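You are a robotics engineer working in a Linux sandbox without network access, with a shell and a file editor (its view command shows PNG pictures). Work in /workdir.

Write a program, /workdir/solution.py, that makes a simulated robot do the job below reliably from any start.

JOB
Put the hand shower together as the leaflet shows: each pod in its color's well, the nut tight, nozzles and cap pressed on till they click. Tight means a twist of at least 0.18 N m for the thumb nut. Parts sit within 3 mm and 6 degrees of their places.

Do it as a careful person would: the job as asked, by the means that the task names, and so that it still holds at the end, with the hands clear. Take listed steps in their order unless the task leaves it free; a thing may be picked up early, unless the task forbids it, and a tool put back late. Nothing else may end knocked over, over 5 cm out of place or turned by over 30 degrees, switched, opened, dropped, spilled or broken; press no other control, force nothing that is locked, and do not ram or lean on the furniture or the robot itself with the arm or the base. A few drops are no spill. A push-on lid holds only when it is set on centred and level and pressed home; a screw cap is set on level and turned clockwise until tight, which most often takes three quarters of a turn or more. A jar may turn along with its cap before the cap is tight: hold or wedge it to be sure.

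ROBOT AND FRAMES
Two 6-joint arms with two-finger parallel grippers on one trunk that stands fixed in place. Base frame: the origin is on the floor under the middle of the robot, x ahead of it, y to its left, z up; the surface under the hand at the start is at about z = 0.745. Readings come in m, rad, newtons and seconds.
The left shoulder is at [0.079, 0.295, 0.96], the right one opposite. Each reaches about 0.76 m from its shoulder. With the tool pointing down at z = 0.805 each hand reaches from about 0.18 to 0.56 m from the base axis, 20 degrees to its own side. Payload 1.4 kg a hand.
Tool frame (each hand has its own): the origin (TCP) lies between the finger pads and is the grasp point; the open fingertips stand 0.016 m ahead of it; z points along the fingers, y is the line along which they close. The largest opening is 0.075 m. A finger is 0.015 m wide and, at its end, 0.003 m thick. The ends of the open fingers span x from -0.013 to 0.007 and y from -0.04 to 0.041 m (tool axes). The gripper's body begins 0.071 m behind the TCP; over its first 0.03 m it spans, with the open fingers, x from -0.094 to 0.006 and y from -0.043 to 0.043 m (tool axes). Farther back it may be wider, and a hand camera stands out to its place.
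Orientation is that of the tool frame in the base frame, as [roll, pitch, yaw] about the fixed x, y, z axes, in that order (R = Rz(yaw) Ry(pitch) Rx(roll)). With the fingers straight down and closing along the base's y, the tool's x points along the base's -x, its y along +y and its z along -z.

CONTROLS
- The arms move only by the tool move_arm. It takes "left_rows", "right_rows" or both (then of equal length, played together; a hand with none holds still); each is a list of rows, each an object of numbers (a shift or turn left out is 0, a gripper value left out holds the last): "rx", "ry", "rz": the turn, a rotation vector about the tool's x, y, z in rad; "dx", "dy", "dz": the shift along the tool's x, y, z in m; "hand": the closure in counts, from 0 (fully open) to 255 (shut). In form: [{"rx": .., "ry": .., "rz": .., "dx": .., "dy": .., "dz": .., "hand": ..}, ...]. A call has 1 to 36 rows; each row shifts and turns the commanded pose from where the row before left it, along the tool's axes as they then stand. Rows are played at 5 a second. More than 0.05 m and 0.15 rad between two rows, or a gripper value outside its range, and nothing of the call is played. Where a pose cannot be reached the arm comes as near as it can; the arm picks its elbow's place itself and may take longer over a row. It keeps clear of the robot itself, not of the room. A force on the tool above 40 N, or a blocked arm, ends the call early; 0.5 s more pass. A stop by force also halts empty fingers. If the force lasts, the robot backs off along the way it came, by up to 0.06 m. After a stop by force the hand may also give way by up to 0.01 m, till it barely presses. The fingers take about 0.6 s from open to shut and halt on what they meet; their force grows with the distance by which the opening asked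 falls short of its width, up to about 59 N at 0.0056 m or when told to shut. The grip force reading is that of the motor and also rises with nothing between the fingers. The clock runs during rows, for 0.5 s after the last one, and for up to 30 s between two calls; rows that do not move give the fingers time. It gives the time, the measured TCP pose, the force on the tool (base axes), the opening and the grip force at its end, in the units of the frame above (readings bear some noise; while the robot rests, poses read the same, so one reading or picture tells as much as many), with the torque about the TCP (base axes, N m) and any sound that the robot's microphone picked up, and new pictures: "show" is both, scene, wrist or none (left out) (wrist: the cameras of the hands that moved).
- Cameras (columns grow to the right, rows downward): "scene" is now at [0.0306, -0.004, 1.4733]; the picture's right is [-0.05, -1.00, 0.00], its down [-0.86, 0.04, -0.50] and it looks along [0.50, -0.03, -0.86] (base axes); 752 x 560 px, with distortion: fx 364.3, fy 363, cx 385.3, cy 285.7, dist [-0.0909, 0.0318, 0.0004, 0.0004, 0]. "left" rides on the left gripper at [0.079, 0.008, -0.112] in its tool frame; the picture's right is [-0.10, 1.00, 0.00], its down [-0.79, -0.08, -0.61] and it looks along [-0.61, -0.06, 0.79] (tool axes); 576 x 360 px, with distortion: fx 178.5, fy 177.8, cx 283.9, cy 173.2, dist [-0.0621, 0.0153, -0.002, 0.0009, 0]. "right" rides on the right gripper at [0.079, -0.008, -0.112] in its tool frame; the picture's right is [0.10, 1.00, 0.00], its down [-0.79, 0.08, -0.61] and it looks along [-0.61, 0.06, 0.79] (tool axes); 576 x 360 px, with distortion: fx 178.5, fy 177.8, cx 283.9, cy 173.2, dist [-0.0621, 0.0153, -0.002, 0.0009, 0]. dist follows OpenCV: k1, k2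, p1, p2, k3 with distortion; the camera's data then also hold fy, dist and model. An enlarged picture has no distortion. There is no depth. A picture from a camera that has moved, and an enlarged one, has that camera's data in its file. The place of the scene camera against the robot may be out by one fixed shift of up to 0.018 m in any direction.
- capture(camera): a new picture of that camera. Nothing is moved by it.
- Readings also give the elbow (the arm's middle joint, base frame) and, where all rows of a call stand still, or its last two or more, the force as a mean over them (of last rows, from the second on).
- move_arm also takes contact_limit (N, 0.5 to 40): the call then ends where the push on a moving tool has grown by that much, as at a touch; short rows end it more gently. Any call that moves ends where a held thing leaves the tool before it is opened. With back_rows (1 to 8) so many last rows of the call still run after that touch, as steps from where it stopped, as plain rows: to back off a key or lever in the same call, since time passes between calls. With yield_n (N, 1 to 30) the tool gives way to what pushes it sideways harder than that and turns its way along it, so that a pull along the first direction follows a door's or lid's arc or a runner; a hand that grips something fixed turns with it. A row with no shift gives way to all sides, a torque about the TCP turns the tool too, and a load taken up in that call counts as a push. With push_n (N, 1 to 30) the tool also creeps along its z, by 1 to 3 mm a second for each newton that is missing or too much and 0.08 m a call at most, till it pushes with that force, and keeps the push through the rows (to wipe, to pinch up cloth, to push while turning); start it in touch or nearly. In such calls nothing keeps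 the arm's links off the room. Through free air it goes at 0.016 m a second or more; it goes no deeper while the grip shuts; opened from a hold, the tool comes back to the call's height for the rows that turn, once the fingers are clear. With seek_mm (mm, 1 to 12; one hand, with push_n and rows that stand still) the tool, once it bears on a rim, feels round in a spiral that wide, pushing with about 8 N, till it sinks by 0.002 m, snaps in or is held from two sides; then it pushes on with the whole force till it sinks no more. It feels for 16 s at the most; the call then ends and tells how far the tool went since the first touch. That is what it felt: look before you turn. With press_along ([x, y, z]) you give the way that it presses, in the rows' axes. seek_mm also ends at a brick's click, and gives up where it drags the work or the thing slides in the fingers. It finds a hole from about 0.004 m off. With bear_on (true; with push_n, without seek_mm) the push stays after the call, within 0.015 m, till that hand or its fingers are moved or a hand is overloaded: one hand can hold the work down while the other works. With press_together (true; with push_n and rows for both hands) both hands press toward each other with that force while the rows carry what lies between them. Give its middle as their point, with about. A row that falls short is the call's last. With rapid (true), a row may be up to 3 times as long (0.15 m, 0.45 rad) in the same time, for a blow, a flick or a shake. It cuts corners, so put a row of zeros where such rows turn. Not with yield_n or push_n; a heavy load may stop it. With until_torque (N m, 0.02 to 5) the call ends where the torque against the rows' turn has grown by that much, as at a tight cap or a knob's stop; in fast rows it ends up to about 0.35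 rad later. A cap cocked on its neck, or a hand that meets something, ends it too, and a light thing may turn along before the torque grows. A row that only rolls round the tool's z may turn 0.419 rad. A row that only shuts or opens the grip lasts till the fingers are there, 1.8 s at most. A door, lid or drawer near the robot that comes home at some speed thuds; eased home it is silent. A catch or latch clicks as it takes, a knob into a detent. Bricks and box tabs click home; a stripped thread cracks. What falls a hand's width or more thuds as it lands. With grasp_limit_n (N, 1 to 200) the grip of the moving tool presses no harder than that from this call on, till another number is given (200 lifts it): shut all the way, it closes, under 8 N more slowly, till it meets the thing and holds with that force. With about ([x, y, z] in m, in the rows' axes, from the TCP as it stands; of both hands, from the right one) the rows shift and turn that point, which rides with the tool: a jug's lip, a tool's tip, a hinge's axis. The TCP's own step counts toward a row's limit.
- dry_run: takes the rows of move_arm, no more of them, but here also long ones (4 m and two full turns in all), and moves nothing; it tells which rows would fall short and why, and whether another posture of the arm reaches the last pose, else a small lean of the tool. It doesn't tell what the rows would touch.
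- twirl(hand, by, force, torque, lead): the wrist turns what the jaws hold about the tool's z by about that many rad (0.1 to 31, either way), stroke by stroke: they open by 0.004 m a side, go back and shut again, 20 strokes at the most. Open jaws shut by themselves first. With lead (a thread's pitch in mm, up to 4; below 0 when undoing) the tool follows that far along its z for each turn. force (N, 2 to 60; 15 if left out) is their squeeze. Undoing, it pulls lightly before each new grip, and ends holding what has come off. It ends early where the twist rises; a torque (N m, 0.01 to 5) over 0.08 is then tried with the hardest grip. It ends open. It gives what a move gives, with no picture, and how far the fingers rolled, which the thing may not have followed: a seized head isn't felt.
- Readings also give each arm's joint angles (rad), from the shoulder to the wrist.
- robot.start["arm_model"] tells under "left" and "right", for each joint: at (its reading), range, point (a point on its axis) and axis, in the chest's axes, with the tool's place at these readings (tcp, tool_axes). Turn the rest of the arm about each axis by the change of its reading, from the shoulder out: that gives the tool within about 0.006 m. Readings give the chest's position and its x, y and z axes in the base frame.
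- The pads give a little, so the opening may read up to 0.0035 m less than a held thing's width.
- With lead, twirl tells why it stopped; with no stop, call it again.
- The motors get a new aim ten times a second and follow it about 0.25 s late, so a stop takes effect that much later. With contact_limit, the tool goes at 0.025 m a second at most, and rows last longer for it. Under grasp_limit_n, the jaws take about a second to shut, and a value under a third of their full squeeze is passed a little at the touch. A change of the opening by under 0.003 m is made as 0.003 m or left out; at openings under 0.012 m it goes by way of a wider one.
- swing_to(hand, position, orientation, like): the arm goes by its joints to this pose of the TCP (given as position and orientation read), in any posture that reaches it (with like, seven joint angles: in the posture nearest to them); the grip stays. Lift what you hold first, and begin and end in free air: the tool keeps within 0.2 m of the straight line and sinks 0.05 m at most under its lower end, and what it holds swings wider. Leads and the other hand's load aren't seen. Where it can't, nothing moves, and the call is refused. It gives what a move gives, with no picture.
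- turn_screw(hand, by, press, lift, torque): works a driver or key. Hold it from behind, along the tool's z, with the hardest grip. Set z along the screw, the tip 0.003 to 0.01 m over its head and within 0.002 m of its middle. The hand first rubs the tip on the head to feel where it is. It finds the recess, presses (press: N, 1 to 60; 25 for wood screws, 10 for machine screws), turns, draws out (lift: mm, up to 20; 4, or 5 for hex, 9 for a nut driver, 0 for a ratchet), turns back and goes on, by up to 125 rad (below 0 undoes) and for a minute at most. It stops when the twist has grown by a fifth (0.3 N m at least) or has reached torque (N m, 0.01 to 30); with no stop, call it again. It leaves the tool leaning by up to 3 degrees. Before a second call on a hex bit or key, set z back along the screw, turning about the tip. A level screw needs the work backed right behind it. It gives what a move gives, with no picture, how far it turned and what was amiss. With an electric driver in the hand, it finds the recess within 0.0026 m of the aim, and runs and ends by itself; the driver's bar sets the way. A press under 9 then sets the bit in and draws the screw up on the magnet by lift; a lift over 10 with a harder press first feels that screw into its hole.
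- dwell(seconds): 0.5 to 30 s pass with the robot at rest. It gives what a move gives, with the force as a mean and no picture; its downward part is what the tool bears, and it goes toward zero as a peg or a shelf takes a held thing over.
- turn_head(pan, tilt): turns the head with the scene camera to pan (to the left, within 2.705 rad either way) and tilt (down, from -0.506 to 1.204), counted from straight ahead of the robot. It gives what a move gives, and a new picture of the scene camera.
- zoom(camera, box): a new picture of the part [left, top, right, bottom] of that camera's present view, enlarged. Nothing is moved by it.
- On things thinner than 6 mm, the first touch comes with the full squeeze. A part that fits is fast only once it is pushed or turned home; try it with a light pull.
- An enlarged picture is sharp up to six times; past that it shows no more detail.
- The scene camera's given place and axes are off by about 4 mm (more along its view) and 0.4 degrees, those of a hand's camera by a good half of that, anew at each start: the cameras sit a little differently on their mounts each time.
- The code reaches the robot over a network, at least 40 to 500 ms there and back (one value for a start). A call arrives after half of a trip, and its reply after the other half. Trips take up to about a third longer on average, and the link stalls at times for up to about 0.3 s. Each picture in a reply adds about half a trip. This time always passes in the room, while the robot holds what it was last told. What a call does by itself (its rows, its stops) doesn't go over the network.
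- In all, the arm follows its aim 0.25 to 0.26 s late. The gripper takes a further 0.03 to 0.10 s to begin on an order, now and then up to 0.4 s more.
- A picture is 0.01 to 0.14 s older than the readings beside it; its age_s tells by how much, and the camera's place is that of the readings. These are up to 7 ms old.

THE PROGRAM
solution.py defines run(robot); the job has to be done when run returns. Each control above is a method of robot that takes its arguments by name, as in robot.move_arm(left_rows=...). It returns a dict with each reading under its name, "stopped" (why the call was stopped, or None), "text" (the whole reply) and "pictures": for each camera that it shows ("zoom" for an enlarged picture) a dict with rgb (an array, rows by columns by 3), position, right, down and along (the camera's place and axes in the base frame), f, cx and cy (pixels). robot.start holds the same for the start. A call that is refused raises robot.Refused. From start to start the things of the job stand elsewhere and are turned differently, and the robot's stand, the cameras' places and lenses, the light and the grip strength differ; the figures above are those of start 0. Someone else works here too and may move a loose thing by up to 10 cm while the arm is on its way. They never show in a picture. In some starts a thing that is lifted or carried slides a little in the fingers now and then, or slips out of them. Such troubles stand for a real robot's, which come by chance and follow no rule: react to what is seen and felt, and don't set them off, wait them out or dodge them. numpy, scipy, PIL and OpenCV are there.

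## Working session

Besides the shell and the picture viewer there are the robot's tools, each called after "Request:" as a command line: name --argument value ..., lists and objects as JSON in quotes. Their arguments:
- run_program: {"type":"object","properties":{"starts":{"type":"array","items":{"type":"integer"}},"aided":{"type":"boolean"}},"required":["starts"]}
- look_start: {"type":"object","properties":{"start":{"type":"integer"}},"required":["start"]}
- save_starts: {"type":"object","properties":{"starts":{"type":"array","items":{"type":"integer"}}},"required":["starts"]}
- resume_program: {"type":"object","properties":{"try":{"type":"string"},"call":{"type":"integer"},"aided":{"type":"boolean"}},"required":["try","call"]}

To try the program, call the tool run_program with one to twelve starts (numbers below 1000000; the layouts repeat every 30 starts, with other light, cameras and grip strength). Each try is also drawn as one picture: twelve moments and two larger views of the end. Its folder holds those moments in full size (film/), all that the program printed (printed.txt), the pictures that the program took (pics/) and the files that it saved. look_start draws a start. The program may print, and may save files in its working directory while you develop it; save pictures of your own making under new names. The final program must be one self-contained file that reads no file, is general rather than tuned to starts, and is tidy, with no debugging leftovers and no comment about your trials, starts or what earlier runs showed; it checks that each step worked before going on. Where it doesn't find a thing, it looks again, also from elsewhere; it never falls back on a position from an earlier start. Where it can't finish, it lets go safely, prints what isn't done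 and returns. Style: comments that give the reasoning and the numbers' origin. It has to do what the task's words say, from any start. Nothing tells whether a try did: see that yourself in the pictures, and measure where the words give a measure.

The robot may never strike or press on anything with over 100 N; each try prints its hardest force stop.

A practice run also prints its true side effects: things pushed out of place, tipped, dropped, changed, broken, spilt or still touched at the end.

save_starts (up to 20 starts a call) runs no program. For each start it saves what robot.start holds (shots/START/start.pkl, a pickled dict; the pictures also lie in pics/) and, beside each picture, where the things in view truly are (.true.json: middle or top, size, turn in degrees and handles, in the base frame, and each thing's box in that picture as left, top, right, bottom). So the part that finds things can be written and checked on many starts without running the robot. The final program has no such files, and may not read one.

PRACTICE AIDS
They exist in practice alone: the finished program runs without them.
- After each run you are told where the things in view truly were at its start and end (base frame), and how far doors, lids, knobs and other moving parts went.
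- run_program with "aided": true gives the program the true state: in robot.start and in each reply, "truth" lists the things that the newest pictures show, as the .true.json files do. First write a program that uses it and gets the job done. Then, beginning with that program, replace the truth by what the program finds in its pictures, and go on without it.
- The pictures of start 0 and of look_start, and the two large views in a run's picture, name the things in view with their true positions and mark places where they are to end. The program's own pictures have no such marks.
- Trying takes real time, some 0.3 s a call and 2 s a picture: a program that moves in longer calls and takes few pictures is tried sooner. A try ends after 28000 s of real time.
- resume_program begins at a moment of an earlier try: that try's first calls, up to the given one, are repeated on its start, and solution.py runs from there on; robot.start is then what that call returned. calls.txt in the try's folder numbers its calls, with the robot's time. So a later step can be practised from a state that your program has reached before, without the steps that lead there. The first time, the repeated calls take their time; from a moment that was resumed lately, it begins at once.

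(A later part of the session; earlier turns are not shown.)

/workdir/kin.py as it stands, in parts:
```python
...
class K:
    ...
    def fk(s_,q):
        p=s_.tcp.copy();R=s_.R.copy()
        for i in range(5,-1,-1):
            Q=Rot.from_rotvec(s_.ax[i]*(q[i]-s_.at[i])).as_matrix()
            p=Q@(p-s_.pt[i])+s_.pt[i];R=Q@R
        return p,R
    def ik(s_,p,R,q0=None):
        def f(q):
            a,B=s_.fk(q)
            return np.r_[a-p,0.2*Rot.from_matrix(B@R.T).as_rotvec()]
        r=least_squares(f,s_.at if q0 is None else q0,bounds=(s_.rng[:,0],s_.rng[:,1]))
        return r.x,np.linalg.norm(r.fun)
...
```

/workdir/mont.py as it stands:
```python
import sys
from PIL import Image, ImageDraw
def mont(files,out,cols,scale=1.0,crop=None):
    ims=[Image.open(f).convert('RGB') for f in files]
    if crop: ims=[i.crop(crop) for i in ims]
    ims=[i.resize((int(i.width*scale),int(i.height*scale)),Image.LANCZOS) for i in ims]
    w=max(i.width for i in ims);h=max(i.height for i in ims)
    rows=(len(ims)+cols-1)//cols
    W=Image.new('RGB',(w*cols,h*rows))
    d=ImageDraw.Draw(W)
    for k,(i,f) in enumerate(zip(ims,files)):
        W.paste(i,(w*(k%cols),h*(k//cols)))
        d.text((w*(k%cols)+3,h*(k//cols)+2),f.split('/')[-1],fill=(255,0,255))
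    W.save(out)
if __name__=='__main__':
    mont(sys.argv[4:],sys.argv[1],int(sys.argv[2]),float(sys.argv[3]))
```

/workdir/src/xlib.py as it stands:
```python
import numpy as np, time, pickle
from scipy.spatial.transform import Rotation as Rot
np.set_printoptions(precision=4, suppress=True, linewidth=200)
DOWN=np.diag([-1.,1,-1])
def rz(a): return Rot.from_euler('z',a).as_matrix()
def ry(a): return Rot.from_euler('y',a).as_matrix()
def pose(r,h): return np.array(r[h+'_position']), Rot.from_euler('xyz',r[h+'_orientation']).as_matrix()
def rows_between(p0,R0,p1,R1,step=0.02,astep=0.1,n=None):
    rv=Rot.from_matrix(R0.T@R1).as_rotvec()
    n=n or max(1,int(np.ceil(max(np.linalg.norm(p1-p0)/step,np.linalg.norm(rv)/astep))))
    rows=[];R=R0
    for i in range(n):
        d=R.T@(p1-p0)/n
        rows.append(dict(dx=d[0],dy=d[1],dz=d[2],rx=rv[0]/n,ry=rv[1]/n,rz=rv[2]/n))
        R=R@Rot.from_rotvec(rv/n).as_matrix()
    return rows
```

```bash
cd /workdir; head -c 2800 runs/005_start4/printed.txt; grep -E "^ax" runs/005_start4/printed.txt | sed -E 's/ F .*\] (\[[^]]*\]) None/ \1/'
```

```text
clock: 1.6
left_position: [0.275, 0.4437, 0.971]
left_orientation: [3.133, -0.009, -3.129]
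left_force: [-1.1, 1.1, 0.5]
left_wrist_torque: [-0.01, -0.02, 0.0]
left_width: 0.0749
left_grip_force: 0.1
left_joint angles: [-0.501, 0.096, 0.0, 1.763, 1.288, 1.583, -0.489]
left_elbow: [0.0998, 0.3219, 1.2231]
right_position: [0.3733, -0.1007, 0.9018]
right_orientation: [3.136, -0.01, -2.608]
right_force: [-3.7, -2.5, -0.1]
right_wrist_torque: [0.0, 0.02, 0.05]
right_width: 0.0749
right_grip_force: 0.0
right_joint angles: [0.56, 0.597, 0.0, 1.361, 1.196, 1.566, 0.026]
right_elbow: [0.202, -0.2101, 1.1781]
chest position: [-0.0, 0.0, 0.9602]
chest axes: [[1.0, 0.0001, 0.0], [-0.0001, 1.0, 0.0], [0.0, 0.0, 1.0]]
head pan, tilt: [-0.075, 0.867]
1.6571123600006104
swing t 1.6 err mm [-6.7 -0.7  1.8] deg [-0.    0.66  1.92] F [-3.7, -2.5, -0.1] [0.0, 0.02, 0.05] [0.56, 0.597, 0.0, 1.361, 1.196, 1.566, 0.026] None 1.7
zero t 2.4 err mm [-5.3 -1.2  2.4] deg [0.04 0.48 0.66] F [-2.8, -1.5, -0.5] [0.0, 0.02, 0.04] [0.555, 0.597, 0.0, 1.358, 1.196, 1.566, 0.045] None 2.3
zero t 3.2 err mm [-5.3 -1.2  2.4] deg [0.09 0.51 0.55] F [-2.5, -0.7, 0.4] [0.0, 0.04, 0.01] [0.555, 0.597, 0.0, 1.358, 1.196, 1.566, 0.045] None 3.1
zero t 4.0 err mm [-5.2 -1.2  2.5] deg [0.09 0.51 0.55] F [-1.9, -0.9, -1.3] [0.0, 0.02, 0.03] [0.555, 0.597, 0.0, 1.358, 1.196, 1.566, 0.045] None 3.7
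clock: 4.0
left_position: [0.2751, 0.4436, 0.971]
left_orientation: [3.133, -0.009, -3.129]
left_force: [-0.3, 0.4, -0.5]
left_mean force: [0.01, -0.09, -0.17]
left_wrist_torque: [0.0, 0.02, -0.02]
left_width: 0.0749
left_grip_force: 0.1
left_joint angles: [-0.501, 0.096, 0.0, 1.763, 1.288, 1.583, -0.489]
left_elbow: [0.0998, 0.3219, 1.2231]
right_position: [0.3748, -0.1012, 0.9025]
right_orientation: [3.136, -0.007, -2.632]
right_force: [-1.9, -0.9, -1.3]
right_mean force: [-2.73, -1.91, -0.78]
right_wrist_torque: [0.0, 0.02, 0.03]
right_width: 0.0749
right_grip_force: 0.0
right_joint angles: [0.555, 0.597, 0.0, 1.358, 1.196, 1.566, 0.045]
right_elbow: [0.203, -0.211, 1.178]
right joints allow a turn about the tool's z of: [2.094, -2.094]
chest position: [-0.0, 0.0, 0.9602]
chest axes: [[1.0, 0.0, 0.0], [0.0, 1.0, 0.0], [0.0, 0.0, 1.0]]
head pan, tilt: [-0.075, 0.867]
ax0 1 t 4.8 err mm [-4.3 -0.1  4.1] deg [0.28 0.15 0.55] F [-2.9, -2.7, -0.8] [-0.02, 0.02, 0.02] [0.555, 0.597, 0.0, 1.349, 1.196, 1.566, 0.045] None 4.5
ax0 1 t 5.6 err mm [-4.9 -0.1  4.2] deg [0.34 0.05 0.55] F [-3.2, -1.7, -1.0] [0.0, 0.03, 0.01] [0.555, 0.597, 0.0, 1.347, 1.196, 1.566, 0.045] None 5.3
ax0 1 t 6.4 err mm [-2.9  0.9  4.2] deg [ 0.47 -0.2   0.44] F [-4.1, -1.7, -1.0] [-0.01, 0.01, -0.01] [0.553, 0.606, 0.0, 1.335, 1.196, 1.566, 0.045] None 7.4
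ax0 1 t 7.2 err mm [-2.4  0.9  4. ] deg [ 0.53 -0.3   0.38] F [-4.0, -2.3, -0ax0 1 t 4.8 err mm [-4.3 -0.1  4.1] deg [0.28 0.15 0.55] [0.555, 0.597, 0.0, 1.349, 1.196, 1.566, 0.045] 4.5
ax0 1 t 5.6 err mm [-4.9 -0.1  4.2] deg [0.34 0.05 0.55] [0.555, 0.597, 0.0, 1.347, 1.196, 1.566, 0.045] 5.3
ax0 1 t 6.4 err mm [-2.9  0.9  4.2] deg [ 0.47 -0.2   0.44] [0.553, 0.606, 0.0, 1.335, 1.196, 1.566, 0.045] 7.4
ax0 1 t 7.2 err mm [-2.4  0.9  4. ] deg [ 0.53 -0.3   0.38] [0.552, 0.609, 0.0, 1.328, 1.196, 1.566, 0.045] 8.8
ax0 1 t 8.0 err mm [-3.2  0.9  4. ] deg [ 0.53 -0.3   0.38] [0.55, 0.609, 0.0, 1.326, 1.196, 1.566, 0.045] 9.9
ax0 1 t 8.8 err mm [-2.9  1.2  4. ] deg [ 0.58 -0.4   0.38] [0.55, 0.613, 0.0, 1.321, 1.197, 1.566, 0.045] 10.7
ax0 -1 t 9.6 err mm [-1.8  1.3  4. ] deg [ 0.58 -0.4   0.38] [0.55, 0.613, 0.0, 1.323, 1.196, 1.566, 0.045] 11.6
ax0 -1 t 10.4 err mm [-0.8  1.3  4. ] deg [ 0.58 -0.4   0.38] [0.55, 0.613, 0.0, 1.321, 1.196, 1.566, 0.045] 12.5
ax0 -1 t 11.2 err mm [0.2 1.3 4. ] deg [ 0.58 -0.4   0.38] [0.55, 0.613, 0.0, 1.323, 1.196, 1.566, 0.045] 13.6
ax0 -1 t 12.0 err mm [1.2 1.2 4. ] deg [ 0.58 -0.4   0.38] [0.55, 0.613, 0.0, 1.323, 1.196, 1.566, 0.045] 15.7
ax0 -1 t 12.8 err mm [1.9 1.6 4. ] deg [ 0.58 -0.4   0.38] [0.552, 0.613, 0.0, 1.323, 1.196, 1.566, 0.045] 16.8
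ax0 -1 t 13.6 err mm [2.  1.4 3.3] deg [ 0.47 -0.2   0.38] [0.552, 0.613, 0.0, 1.326, 1.196, 1.566, 0.045] 17.9
ax0 -1 t 14.4 err mm [ 0.1 -0.3  0.8] deg [0.2  0.31 0.38] [0.552, 0.611, 0.0, 1.34, 1.194, 1.566, 0.045] 19.1
ax0 -1 t 15.2 err mm [ 0.2 -0.5  0.4] deg [0.09 0.51 0.43] [0.553, 0.611, 0.0, 1.342, 1.194, 1.566, 0.045] 20.3
ax0 -1 t 16.0 err mm [ 1.1 -0.5  0.4] deg [0.09 0.51 0.43] [0.553, 0.611, 0.0, 1.344, 1.194, 1.566, 0.045] 21.3
ax0 1 t 16.8 err mm [-0.1 -0.3  0.4] deg [0.09 0.51 0.38] [0.553, 0.611, 0.0, 1.344, 1.194, 1.566, 0.047] 22.4
ax0 1 t 17.6 err mm [-1.  -0.3  0.3] deg [0.09 0.51 0.38] [0.553, 0.611, 0.0, 1.342, 1.194, 1.566, 0.047] 24.4
ax0 1 t 18.5 err mm [-1.8 -0.7  0.3] deg [0.09 0.51 0.26] [0.552, 0.611, 0.0, 1.342, 1.196, 1.566, 0.047] 25.4
ax1 1 t 19.3 err mm [-1.9 -1.5  0.3] deg [0.09 0.51 0.32] [0.553, 0.611, 0.0, 1.342, 1.196, 1.566, 0.047] 26.6
ax1 1 t 20.1 err mm [-2.4 -1.6  0.3] deg [0.03 0.61 0.32] [0.555, 0.613, 0.0, 1.342, 1.196, 1.566, 0.049] 27.7
ax1 1 t 20.9 err mm [-2.4 -2.4  0.4] deg [0.04 0.48 0.26] [0.555, 0.613, 0.0, 1.342, 1.196, 1.566, 0.051] 28.9
ax1 1 t 21.7 err mm [-2.3 -3.3  0.5] deg [0.04 0.48 0.26] [0.555, 0.613, 0.0, 1.34, 1.196, 1.566, 0.051] 30.1
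ax1 1 t 22.5 err mm [-1.9 -3.2  1.1] deg [0.2  0.3  0.03] [0.557, 0.613, 0.0, 1.337, 1.196, 1.566, 0.054] 31.3
ax1 1 t 23.3 err mm [-2.1 -2.9  1.5] deg [0.23 0.25 0.03] [0.56, 0.613, 0.0, 1.335, 1.196, 1.566, 0.058] 33.3
ax1 -1 t 24.1 err mm [-2.1 -1.8  1.5] deg [0.23 0.25 0.03] [0.56, 0.613, 0.0, 1.335, 1.196, 1.566, 0.058] 34.2
ax1 -1 t 24.9 err mm [-1.9 -0.8  1.6] deg [0.23 0.25 0.03] [0.56, 0.613, 0.0, 1.335, 1.196, 1.566, 0.058] 35.2
ax1 -1 t 25.8 err mm [-1.8  0.   1.6] deg [0.23 0.25 0.03] [0.559, 0.613, 0.0, 1.335, 1.196, 1.566, 0.058] 36.5
ax1 -1 t 26.6 err mm [-1.6  0.9  1.6] deg [0.23 0.25 0.03] [0.559, 0.613, 0.0, 1.335, 1.196, 1.566, 0.058] 37.8
ax1 -1 t 27.4 err mm [-1.1  1.5  1.4] deg [ 0.23  0.25 -0.02] [0.557, 0.613, 0.0, 1.335, 1.196, 1.566, 0.058] 39.0
ax1 -1 t 28.3 err mm [-0.8  1.7  1.5] deg [ 0.28  0.15 -0.14] [0.555, 0.613, 0.0, 1.335, 1.196, 1.566, 0.058] 40.1
ax1 -1 t 29.1 err mm [-0.7  2.4  1.5] deg [ 0.28  0.15 -0.14] [0.553, 0.613, 0.0, 1.335, 1.194, 1.566, 0.058] 42.0
ax1 -1 t 29.9 err mm [-0.6  3.   1.3] deg [ 0.18  0.23 -0.25] [0.553, 0.613, 0.0, 1.337, 1.194, 1.566, 0.058] 43.0
ax1 -1 t 30.7 err mm [-1.9  2.4  0. ] deg [ 0.09  0.51 -0.37] [0.552, 0.613, 0.0, 1.344, 1.194, 1.566, 0.056] 44.2
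ax1 1 t 31.5 err mm [-2.   1.4  0. ] deg [ 0.04  0.61 -0.37] [0.552, 0.613, 0.0, 1.344, 1.194, 1.566, 0.058] 45.3
ax1 1 t 32.3 err mm [-2.1  0.5 -0.1] deg [ 0.04  0.61 -0.37] [0.552, 0.613, 0.0, 1.344, 1.194, 1.566, 0.058] 46.3
ax1 1 t 33.1 err mm [-2.3 -0.2 -0.1] deg [ 0.04  0.61 -0.25] [0.552, 0.613, 0.0, 1.342, 1.194, 1.566, 0.058] 47.4
ax2 1 t 33.9 err mm [-2.3 -0.1 -1.1] deg [ 0.04  0.61 -0.25] [0.553, 0.613, 0.0, 1.344, 1.194, 1.566, 0.058] 48.4
ax2 1 t 34.7 err mm [-2.3 -0.3 -2. ] deg [ 0.04  0.61 -0.25] [0.552, 0.613, 0.0, 1.342, 1.196, 1.566, 0.058] 50.2
ax2 1 t 35.5 err mm [-2.2 -0.4 -3. ] deg [ 0.04  0.61 -0.37] [0.552, 0.613, 0.0, 1.342, 1.196, 1.566, 0.058] 51.1
ax2 1 t 36.3 err mm [-2.2 -0.4 -3.9] deg [ 0.04  0.61 -0.37] [0.552, 0.613, 0.0, 1.342, 1.196, 1.566, 0.058] 52.4
ax2 1 t 37.1 err mm [-2.  -0.5 -4.1] deg [ 0.04  0.61 -0.37] [0.552, 0.613, 0.0, 1.339, 1.199, 1.566, 0.058] 53.6
ax2 1 t 37.9 err mm [-1.6 -0.6 -4.3] deg [ 0.04  0.61 -0.37] [0.552, 0.613, 0.0, 1.335, 1.203, 1.566, 0.058] 54.6
ax2 -1 t 38.7 err mm [-1.6 -0.4 -3.3] deg [ 0.09  0.51 -0.25] [0.552, 0.613, 0.0, 1.335, 1.201, 1.566, 0.058] 55.9
ax2 -1 t 39.5 err mm [-1.3 -0.5 -2.3] deg [ 0.09  0.51 -0.37] [0.552, 0.613, 0.0, 1.335, 1.201, 1.566, 0.058] 57.2
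ax2 -1 t 40.3 err mm [-1.3 -0.5 -1.3] deg [ 0.09  0.51 -0.37] [0.552, 0.613, 0.0, 1.335, 1.201, 1.566, 0.058] 59.2
ax2 -1 t 41.1 err mm [-1.8  0.3 -0.2] deg [ 0.09  0.51 -0.25] [0.553, 0.613, 0.0, 1.335, 1.199, 1.566, 0.058] 60.5
ax2 -1 t 41.9 err mm [-1.9  0.3  0.8] deg [ 0.09  0.51 -0.25] [0.553, 0.613, 0.0, 1.337, 1.199, 1.566, 0.058] 61.7
ax2 -1 t 42.8 err mm [-1.6  0.   1.7] deg [ 0.09  0.51 -0.37] [0.552, 0.613, 0.0, 1.337, 1.199, 1.566, 0.058] 62.9
ax2 -1 t 43.5 err mm [-1.4  0.6  2.6] deg [ 0.17  0.35 -0.25] [0.553, 0.613, 0.0, 1.337, 1.197, 1.566, 0.058] 63.9
ax2 -1 t 44.4 err mm [-0.5  1.4  3.1] deg [ 0.28  0.15 -0.25] [0.553, 0.613, 0.0, 1.337, 1.192, 1.566, 0.058] 65.1
ax2 -1 t 45.2 err mm [-0.1  1.7  3.9] deg [ 0.34  0.05 -0.25] [0.553, 0.613, 0.0, 1.337, 1.19, 1.566, 0.058] 66.2
ax2 1 t 46.0 err mm [0.  1.4 2.9] deg [ 0.34  0.05 -0.25] [0.553, 0.613, 0.0, 1.337, 1.19, 1.566, 0.058] 68.3
ax2 1 t 46.8 err mm [0.  1.3 1.9] deg [ 0.34  0.05 -0.25] [0.553, 0.613, 0.0, 1.337, 1.19, 1.566, 0.058] 69.5
ax2 1 t 47.6 err mm [0.1 1.1 0.9] deg [ 0.34  0.05 -0.25] [0.552, 0.613, 0.0, 1.337, 1.19, 1.566, 0.058] 70.6
```

```bash
cd /workdir; cat >> src/xlib.py <<'EOF'
BASE={'left':np.array([0.06,0.3]),'right':np.array([0.06,-0.3])}
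class X:
    def __init__(s,robot):
        s.r=robot; s.cmd={h:pose(robot.start,h) for h in BASE}; s.log=[]; s.n=0; s.last=robot.start
    def ori(s,h,p,tilt=0,roll=0):
        az=np.arctan2(*(p[:2]-BASE[h])[::-1])
        return rz(az+np.radians(roll))@ry(-np.radians(tilt))@DOWN
    def swing(s,h,p,R):
        p=np.array(p,float)
        s.last=s.r.swing_to(hand=h,position=list(p),orientation=list(Rot.from_matrix(R).as_euler('xyz'))); s.cmd[h]=(p,R); return s.last
    def go(s,h,p,R=None,step=0.02,hand=None,**kw):
        p=np.array(p,float); R=s.cmd[h][1] if R is None else R
        rows=rows_between(*s.cmd[h],p,R,step)
        if hand is not None: rows[0]['hand']=hand
        for i in range(0,len(rows),36): s.last=s.r.move_arm(**{h+'_rows':rows[i:i+36]},**kw)
        s.cmd[h]=(p,R)
        if s.last['stopped']: print('STOP',s.last['stopped'])
        return s.last
    def grip(s,h,c,**kw):
        s.last=s.r.move_arm(**{h+'_rows':[{'hand':c}]},**kw); return s.last
    def pic(s,cam,tag,box=None):
        r=s.r.zoom(camera=cam,box=[float(b) for b in box]) if box is not None else s.r.capture(camera=cam)
        p=r['pictures']['zoom' if box is not None else cam]
        s.log.append(dict(tag=tag,cam=cam,pic=p,state={k:v for k,v in s.last.items() if k not in('pictures','text')},truth=r.get('truth'),cmd=dict(s.cmd)))
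        return p
    def save(s): pickle.dump(s.log,open('log.pkl','wb'))
def proj(c,P):
    d=np.asarray(P)-c['position']; x=d@c['right']/(d@c['along']); y=d@c['down']/(d@c['along'])
    k=c.get('dist',np.zeros(5)); r2=x*x+y*y; g=1+k[0]*r2+k[1]*r2*r2
    return np.array([c['cx']+c['f']*x*g,c['cy']+c['f']*y*g])
def boxat(uv,w,h): return [uv[0]-w/2,uv[1]-h/2,uv[0]+w/2,uv[1]+h/2]
EOF
cat src/xlib.py - > solution.py <<'EOF'
def run(robot):
    x=X(robot); T=robot.start['truth']; sc=robot.start['pictures']['scene']
    def thing(n,i=0): return [t for t in T if n in t['name']][i]
    def show(h,name,i,zg,off=(0,0),tilt=0,roll=0,op=100,sz=50):
        t=thing(name,i); c=np.array(t['centre']); c[2]=zg; c[:2]+=off
        R=x.ori(h,c,tilt,roll)
        x.swing(h,c+[0,0,0.09],R)
        x.go(h,c+[0,0,0.03],hand=op)
        x.pic(h,name+' above',boxat((284,173),192,192))
        r=x.go(h,c,step=0.01); print(name,(pose(r,h)[0]-c)*1e3)
        r=x.grip(h,255,grasp_limit_n=25); print(r[h+'_width'],r[h+'_grip_force'])
        x.go(h,c+[0,0,0.11]); 
        x.pic(h,name+' held',boxat((284,173),192,192))
        sg=1 if h=='left' else -1
        for k,el in enumerate((-35,10)):
            p=np.array([0.33,0.03*sg,1.08]); Rs=rz(-sg*1.2)@ry(-np.radians(90+el))@DOWN
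            try:
                x.swing(h,p,Rs)
                x.pic('scene',name+' under',boxat(proj(sc,pose(x.last,h)[0]),sz*1.34,sz))
            except robot.Refused as e: print(e)
        x.swing(h,c+[0,0,0.11],R); x.go(h,c+[0,0,0.004]); x.grip(h,op); x.go(h,c+[0,0,0.1]); x.save()
    show('right','cap',0,0.765,sz=60)
    show('right','nozzle',2,0.765,sz=60)
    show('right','nut',0,0.763,sz=60)
    show('right','face',0,0.776,tilt=25,sz=130)
    b=thing('body'); a=np.radians(b['yaw']); H=np.array(b['centre'])-0.0745*np.array([np.cos(a),np.sin(a),0])
    def look(h):
      for tilt,roll,d in ((25,0,[0,0,0.075]),(40,0,[-0.02,0,0.07]),(25,-25 if h=='right' else 25,[-0.01,0,0.09])):
        p=H+d; R=x.ori(h,p,tilt,roll)
        x.swing(h,p,R); x.go(h,p,hand=0); c=x.pic(h,'body full'); x.pic(h,'body',boxat(proj(c,H),170,170))
      x.pic('scene','hand',boxat(proj(sc,p+[0,0,0.05]),200,150))
    look('right')
    x.swing('right',[0.28,-0.4,0.97],DOWN)
    show('left','white',0,0.770,sz=60)
    show('left','spreader',0,0.766,sz=110)
    show('left','rotor',0,0.763,op=0,sz=80)
    show('left','ring',0,0.768,off=(0.012,0.047),tilt=25,sz=170)
    look('left')
    x.save()
EOF
```

```text
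(no output)
```

Request:
run_program --starts '[4]' --aided true

```text
start 4: the program crashed; ended at 75 s after 69 calls; force stops 0; side effects: none; picture: runs/006_start4/film.png
truly, at the start (base frame, m): hand shower body middle [0.559, -0.088, 0.783], turned -96.0 degrees; white filter pod middle [0.447, 0.175, 0.758], turned 75.0 degrees; black filter pod middle [0.347, -0.023, 0.758], turned 151.0 degrees; orange filter pod middle [0.366, 0.034, 0.758], turned 61.0 degrees; spacer ring middle [0.576, 0.172, 0.754], turned -127.0 degrees; spreader plate middle [0.4, 0.288, 0.754], turned -154.0 degrees; rotor middle [0.515, 0.309, 0.752], turned -78.0 degrees; face plate middle [0.571, -0.405, 0.76], turned -28.0 degrees; spray nozzle middle [0.42, 0.083, 0.754], turned -26.0 degrees; spray nozzle middle [0.393, -0.257, 0.754], turned -145.0 degrees; spray nozzle middle [0.4, -0.206, 0.754], turned 70.0 degrees; spray nozzle middle [0.406, -0.332, 0.754], turned 138.0 degrees; thumb nut middle [0.456, -0.246, 0.754], turned 124.0 degrees; center cap middle [0.443, -0.094, 0.752], turned 124.0 degrees; glass shade middle [0.42, -0.695, 0.775], turned -73.0 degrees
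truly, at the end (base frame, m): hand shower body middle [0.559, -0.088, 0.783], turned -96.0 degrees; white filter pod middle [0.447, 0.175, 0.758], turned 75.0 degrees; black filter pod middle [0.347, -0.023, 0.758], turned 151.0 degrees; orange filter pod middle [0.366, 0.034, 0.758], turned 61.0 degrees; spacer ring middle [0.576, 0.172, 0.754], turned -127.0 degrees; spreader plate middle [0.4, 0.288, 0.754], turned -154.0 degrees; rotor middle [0.515, 0.309, 0.752], turned -78.0 degrees; face plate middle [0.571, -0.407, 0.76], turned -28.0 degrees; spray nozzle middle [0.42, 0.083, 0.754], turned -26.0 degrees; spray nozzle middle [0.393, -0.257, 0.754], turned -145.0 degrees; spray nozzle middle [0.399, -0.208, 0.754], turned 70.0 degrees; spray nozzle middle [0.406, -0.332, 0.754], turned 138.0 degrees; thumb nut middle [0.46, -0.246, 0.754], turned 130.0 degrees; center cap middle [0.443, -0.095, 0.752], turned 124.0 degrees; leaflet middle [0.855, -0.115, 0.878], turned -89.0 degrees
cap [ 3.2  4.3 13. ]
0.0003 0.0
nozzle [3.1 0.3 7.9]
0.0198 25.1
nut [ 2.9 -0.6  9.8]
0.0261 24.1
face [ 1.8 -1.3 13.4]
0.0 17.4
Traceback (most recent call last):
  File "solution.py", line 79, in run
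    look('right')
    ~~~~^^^^^^^^^
  File "solution.py", line 77, in look
    x.swing(h,p,R); x.go(h,p,hand=0); c=x.pic(h,'body full'); x.pic(h,'body',boxat(proj(c,H),170,170))
    ~~~~~~~^^^^^^^
  File "solution.py", line 26, in swing
    s.last=s.r.swing_to(hand=h,position=list(p),orientation=list(Rot.from_matrix(R).as_euler('xyz'))); s.cmd[h]=(p,R); return s.last
           ~~~~~~~~~~~~^^^^^^^^^^^^^^^^^^^^^^^^^^^^^^^^^^^^^^^^^^^^^^^^^^^^^^^^^^^^^^^^^^^^^^^^^^^^^^
Refused: it found no way there; nothing moved
```

```bash
cd /workdir; ls runs/006_start4 runs/006_start4/pics | grep -v json | tr '\n' ' '
```

```text
runs/006_start4: calls.txt film film.png log.pkl pics printed.txt solution.py  runs/006_start4/pics: 000_left.png 000_right.png 000_scene.png 003_zoom.png 008_zoom.png 010_zoom.png 012_zoom.png 021_zoom.png 026_zoom.png 028_zoom.png 030_zoom.png 039_zoom.png 044_zoom.png 046_zoom.png 048_zoom.png 056_zoom.png 061_zoom.png 064_zoom.png 066_zoom.png 075_right.png 076_zoom.png 079_right.png 080_zoom.png 
```

```bash
cd /workdir; python3 mont.py v/a.png 4 0.66 $(ls runs/006_start4/pics/*.png | grep -v 000_)
```

```text
(no output)
```

View /workdir/v/a.png

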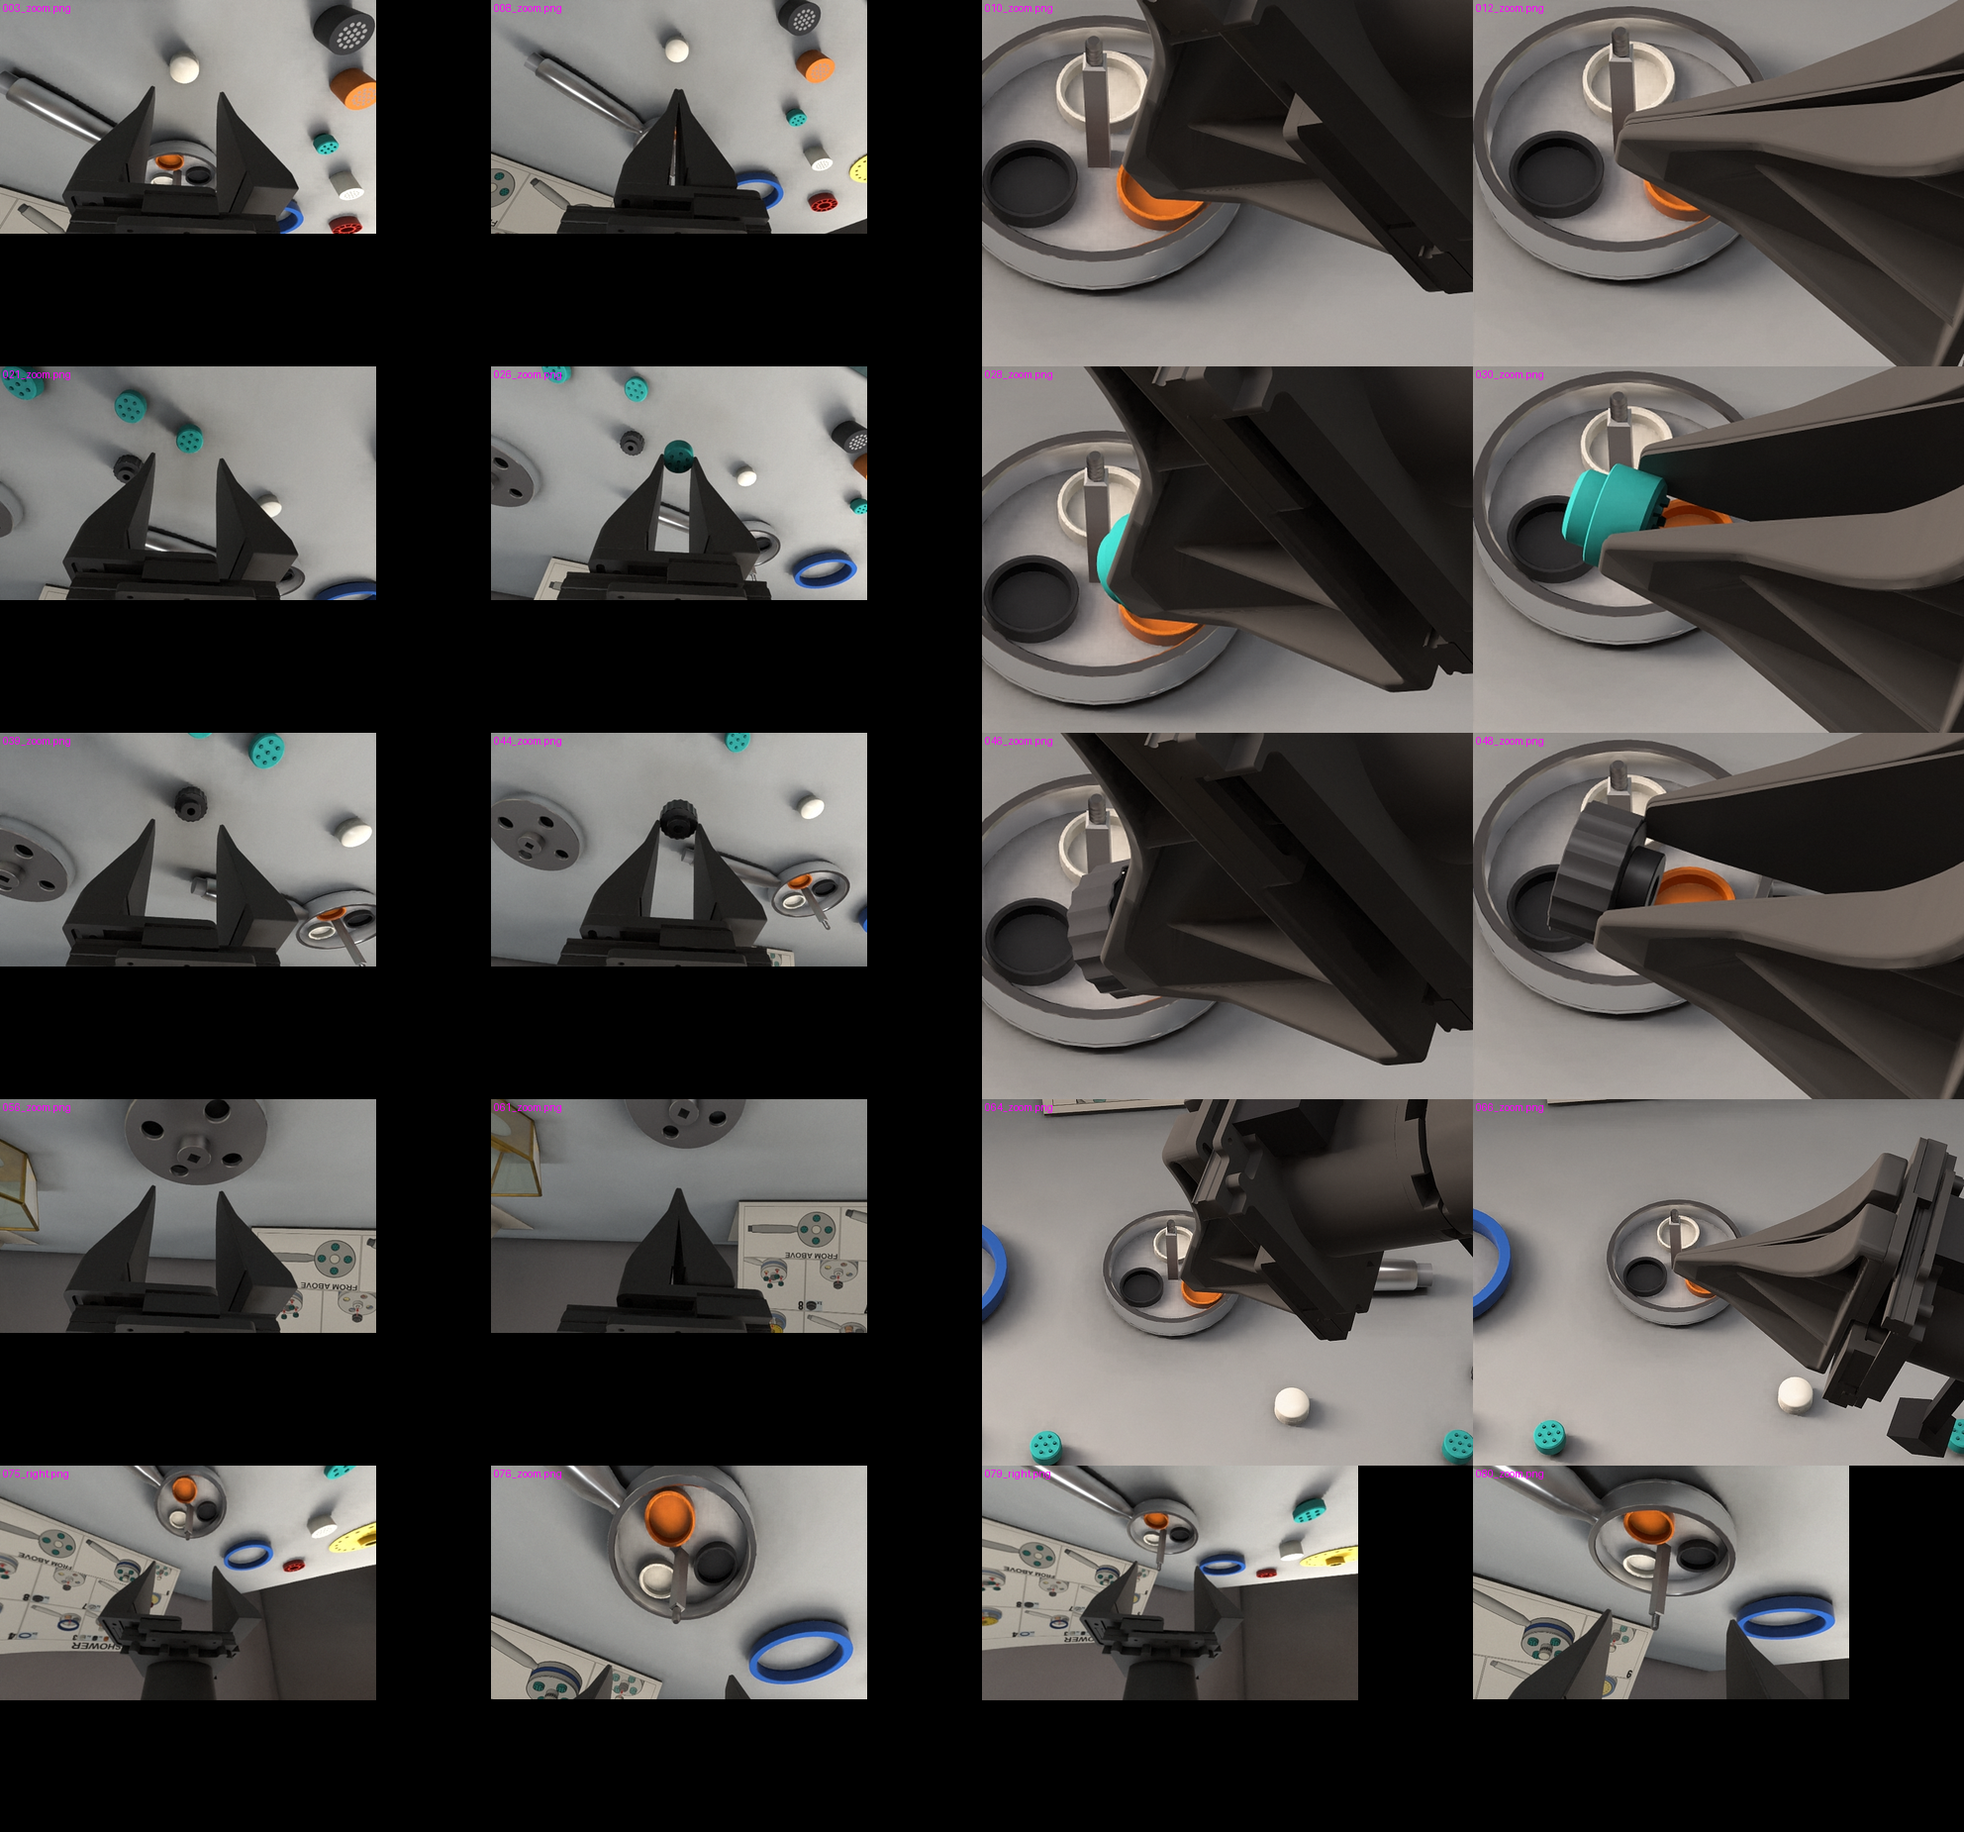

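```bash
cd /workdir; cat > /tmp/a.py <<'EOF'
from kin import *
np.set_printoptions(precision=4, suppress=True, linewidth=200)
s=pickle.load(open('shots/4/start.pkl','rb'))
k=K(s['arm_model']['right'],np.array(s['chest position']))
print(k.at,k.pt,k.ax,k.tcp,k.R,sep='\n')
for h in ('left','right'):
  for n in (0,4,7):
    s=pickle.load(open(f'shots/{n}/start.pkl','rb'))
    kk=K(s['arm_model'][h],np.array(s['chest position'])); print(h,n,kk.fk(np.array([0,0.5,1.3,1.2,1.57,0]))[0],kk.fk(np.array([0,0.5,1.3,1.2,1.57,0]))[1].ravel())
L=pickle.load(open('runs/006_start4/log.pkl','rb'))
for e in L:
    st=e['state']; q=np.array(st['right_joint angles'])[k.idx]
    p,R=k.fk(q); p2=np.array(st['right_position']);R2=Rot.from_euler('xyz',st['right_orientation']).as_matrix()
    qc,_=k.ik(*e['cmd']['right'],q); qr,_=k.ik(p2,R2,q)
    print(e['tag'][:12].ljust(12),np.round((p-p2)*1e3,1),np.round(np.degrees(Rot.from_matrix(R@R2.T).as_rotvec()),2),q,np.round((qr-qc)*1e3),np.round((qr-q)*1e3,1))
    if e['cam']=='right': c=e['pic']; print('     cam in tool',R2.T@(c['position']-p2),R2.T@c['along'],c['f'],c['cx'],c['cy'])
EOF
PYTHONPATH=. python3 /tmp/a.py
```

```text
[-0.655   0.0789  1.601   1.4582  1.5814 -0.6449]
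[[ 0.06   -0.3     0.9193]
 [ 0.0759 -0.3122  0.9602]
 [ 0.0924 -0.3248  1.2234]
 [ 0.2907 -0.4772  1.2564]
 [ 0.3222 -0.5014  1.1825]
 [ 0.2907 -0.4777  1.1471]]
[[ 0.      0.      1.    ]
 [ 0.6092  0.793   0.    ]
 [ 0.6092  0.793   0.    ]
 [ 0.6092  0.793   0.    ]
 [-0.793   0.6092 -0.0036]
 [-0.0036 -0.0106 -0.9999]]
[ 0.2463 -0.4787  1.0162]
[[-0.9999  0.0102 -0.0036]
 [ 0.0102  0.9999 -0.0106]
 [ 0.0035 -0.0106 -0.9999]]
left 0 [0.4492 0.2999 0.9502] [-0.99    0.0001  0.1411  0.      1.     -0.0008 -0.1412 -0.0009 -0.99  ]
left 4 [0.4491 0.2999 0.9505] [-0.99    0.0003  0.1412  0.0001  1.     -0.0007 -0.1412 -0.0007 -0.99  ]
left 7 [0.4491 0.2999 0.9505] [-0.99    0.0001  0.1411 -0.      1.     -0.0008 -0.1411 -0.0008 -0.99  ]
right 0 [ 0.4492 -0.2999  0.9503] [-0.9899 -0.0002  0.1413 -0.0001  1.      0.0008 -0.1413  0.0007 -0.99  ]
right 4 [ 0.4492 -0.2999  0.9505] [-0.9899 -0.      0.1412  0.      1.      0.0008 -0.1412  0.0009 -0.9899]
right 7 [ 0.4491 -0.2997  0.9506] [-0.99   -0.      0.1412  0.      1.      0.0009 -0.1412  0.0009 -0.9899]
cap above    [ 0.5 -0.2  0.1] [ 0.01  0.02 -0.04] [ 0.494  0.948  1.134  1.058  1.562 -0.01 ] [  1. -24.  -2.  24.  -9. -10.] [ 1.  -1.7  3.5 -2.   0.2  0.4]
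     cam in tool [ 0.0787 -0.0092 -0.1108] [-0.6153  0.0605  0.786 ] 320.8 288.1 178.7
cap held     [-0.1  0.2 -0.1] [0.01 0.02 0.13] [ 0.494  0.922  0.962  1.274  1.567 -0.009] [ -0.  22.  15. -21.  -3.  -7.] [-0.5 -0.2 -0.1  0.1  0.4  1.9]
     cam in tool [ 0.081  -0.0088 -0.1129] [-0.6036  0.0611  0.7949] 320.8 288.1 178.7
cap under    [-0.1  0.4  0.7] [ 0.03 -0.08  0.06] [ 0.627 -0.161  1.806  0.644  1.136 -0.332] [ -2.   0. -13.  37.  25.  22.] [-1.3 -0.2  2.3 -0.6 -0.5  0.1]
cap under    [0.5 0.1 0.3] [-0.01 -0.05 -0.01] [ 0.494 -0.253  2.632 -0.96   0.894  0.12 ] [  7.   8. -15.  85.  23. -28.] [ 0.7 -1.3  2.3 -0.7  0.7  0.7]
nozzle above [ 0.4 -0.1  0.6] [ 0.02 -0.04  0.02] [0.267 0.651 1.688 0.805 1.571 0.007] [ -2. -11. -14.  28.   0.   8.] [ 0.5  0.7  1.8 -1.7  0.2  0.8]
     cam in tool [ 0.0785 -0.0091 -0.1111] [-0.6141  0.061   0.7868] 320.8 288.1 178.7
nozzle held  [ 0.1 -0.3  0.1] [0.07 0.04 0.02] [0.265 0.564 1.571 1.019 1.571 0.005] [ -3.  27.   9. -24.   2.   7.] [ 1.5 -0.4  0.8 -0.7  1.4  1.8]
     cam in tool [ 0.0803 -0.0091 -0.1127] [-0.6035  0.0613  0.7949] 320.8 288.1 178.7
nozzle under [-0.4  0.  -0.1] [-0.02  0.02 -0.03] [ 0.627 -0.175  1.798  0.627  1.155 -0.326] [ -1. -12. -24.  21.  43.  27.] [-1.   1.  -0.8 -0.1 -1.2 -0.9]
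nozzle under [ 0.1  0.  -0.2] [-0.03 -0.01 -0.01] [ 0.492 -0.251  2.634 -0.96   0.89   0.122] [  4.  10. -15.  85.  18. -26.] [-0.1 -0.5  0.2 -0.4 -0.2  0.8]
nut above    [-0.2 -0.1 -0. ] [-0.03  0.01  0.02] [0.131 0.81  1.412 0.92  1.571 0.005] [ -5. -18.  -3.  21.  -0.   5.] [ 0.   0.5 -1.2  0.4 -0.5  0.4]
     cam in tool [ 0.0786 -0.009  -0.1106] [-0.6159  0.0603  0.7855] 320.8 288.1 178.7
nut held     [ 0.3 -0.3  0.3] [ 0.02 -0.04  0.02] [0.133 0.744 1.279 1.129 1.571 0.003] [ -2.  18.  19. -26.   0.   4.] [ 0.7 -0.1  1.7 -0.8  0.2  1.1]
     cam in tool [ 0.0801 -0.0092 -0.1129] [-0.603   0.0601  0.7955] 320.8 288.1 178.7
nut under    [ 0.3 -0.2  0.1] [ 0.03 -0.04 -0.06] [ 0.628 -0.166  1.798  0.639  1.148 -0.333] [  2.  -4. -24.  34.  37.  21.] [ 0.9  0.6 -0.7  1.1 -0.1 -0.2]
nut under    [ 0.5 -0.   0.6] [ 0.02 -0.05 -0.01] [ 0.49  -0.251  2.63  -0.958  0.888  0.122] [  3.  10. -17.  87.  17. -27.] [ 1.1 -0.8  2.5 -0.8  1.   0. ]
face above   [ 0.4 -0.4  0.5] [ 0.02 -0.05  0.05] [-0.204  0.855  1.279  0.574  1.578  0.009] [ -1. -23.  -2.  28.   8.  10.] [ 0.9 -0.4  2.8 -1.6  1.3  1.4]
     cam in tool [ 0.0779 -0.0092 -0.1105] [-0.6158  0.0611  0.7855] 320.8 288.1 178.7
face held    [ 0.  -0.4  0.4] [-0.04 -0.03 -0.02] [-0.204  0.826  1.114  0.775  1.573  0.007] [ -1.  30.  11. -31.   2.   7.] [ 0.6  0.6  0.5 -0.4 -0.3  0.4]
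     cam in tool [ 0.08   -0.0087 -0.1127] [-0.6036  0.0599  0.795 ] 320.8 288.1 178.7
face under   [-0.1  0.4  0.3] [ 0.05 -0.08  0.09] [ 0.627 -0.166  1.808  0.628  1.127 -0.33 ] [ -1.  -4. -13.  23.  17.  25.] [-0.7  0.1  0.2  1.1  0.7  0.7]
face under   [-0.4  0.2  0.3] [-0.09 -0.05  0.1 ] [ 0.496 -0.25   2.634 -0.963  0.894  0.12 ] [  7.  14. -14.  78.  24. -27.] [-0.8  1.7  1.3 -4.3  1.3  2. ]
```

```bash
cd /workdir; cat >> src/xlib.py <<'EOF'
def expm(v): return Rot.from_rotvec(v).as_matrix()
def logm(R): return Rot.from_matrix(R).as_rotvec()
class Chain:
    USED=[0,1,3,4,5,6]
    def __init__(s,m,chest):
        s.at=np.array(m['at'])[s.USED]; s.range=np.array(m['range'])[s.USED]
        s.point=np.array(m['point'])[s.USED]+chest; s.axis=np.array(m['axis'])[s.USED]
        s.axis/=np.linalg.norm(s.axis,axis=1)[:,None]
        s.tcp=np.array(m['tcp'])+chest; s.R=Rot.from_matrix(np.array(m['tool_axes']).T).as_matrix()
    def fk(s,q):
        A=np.eye(3);t=np.zeros(3);ax=[];pt=[]
        Qs=expm(s.axis*(q-s.at)[:,None])
        for i in range(6):
            ax.append(A@s.axis[i]);pt.append(A@s.point[i]+t)
            t=t+A@(s.point[i]-Qs[i]@s.point[i]);A=A@Qs[i]
        p=A@s.tcp+t;ax=np.array(ax)
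        return p,A@s.R,np.r_[np.cross(ax,p-np.array(pt)).T,ax.T]
    def ik(s,p,R,q):
        q=np.array(q,float)
        for i in range(40):
            a,B,J=s.fk(q);e=np.r_[p-a,logm(R@B.T)]
            if np.abs(e).max()<1e-6: break
            d=np.linalg.solve(J.T@J+1e-6*np.eye(6),J.T@e); q=np.clip(q+d*min(1,0.5/np.abs(d).max()),*s.range.T)
        return q
EOF
cat src/xlib.py - > solution.py <<'EOF'
def run(robot):
    x=X(robot); h='right'; t0=time.time()
    k=Chain(robot.start['arm_model'][h],np.array(robot.start['chest position']))
    x.swing('left',[0.28,0.45,0.97],DOWN)
    p=np.array([0.35,0,0.84]);R=x.ori(h,p)
    r=x.swing(h,p,R); q0=k.ik(p,R,np.array(r[h+'_joint angles'])[k.USED])
    J=k.fk(q0)[2]; dn=np.linalg.solve(J,[0,0,-1,0,0,0]); print('q0',q0,'down',dn)
    def play(qs,zeros=2):
        rows=[]
        for q in qs:
            a,B,_=k.fk(q); rows+=rows_between(*x.cmd[h],a,B,n=1); x.cmd[h]=(a,B)
        return robot.move_arm(right_rows=rows+[{}]*zeros)
    def rep(tag,r,qt):
        a,B=pose(r,h); q=k.ik(a,B,qt); pt=k.fk(qt)[0]
        print(tag.ljust(10),'mm',np.round((a-pt)*1e3,1),'mrad',np.round((q-qt)*1e3,1),'F',r[h+'_force'],r['clock'],round(time.time()-t0))
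    sg=np.sign(dn); sg[[0,4,5]]=1
    W=np.array([8,22,16,26,12,10])*1e-3
    offs=[(0,0),(0,0),(0,0),(.5,0),(1,0),(2,0),(0,1)]
    for n in (3,8):
      for o in offs:
        qt=k.ik(p+np.r_[o,0]*1e-3,R,q0); pre=qt-sg*W*1.6; end=qt+sg*W
        r=play([pre,pre]+[pre+(end-pre)*(i+1)/n for i in range(n)]); rep(f'app{n} {o}',r,qt)
    for i in range(4):
        qt=qt+dn*0.002; r=play([qt+sg*W]); rep('down2',r,qt)
    for o in offs[1:]:
        qt=k.ik(p+np.r_[o,0]*1e-3,R,q0)
        r=play([qt+sg*W*a*(-1)**i for i,a in enumerate(np.linspace(2.2,0.4,12))]+[qt]); rep(f'dith {o}',r,qt)
    r=robot.dwell(seconds=3); rep('dwell',r,qt)
EOF
```

```text
(no output)
```

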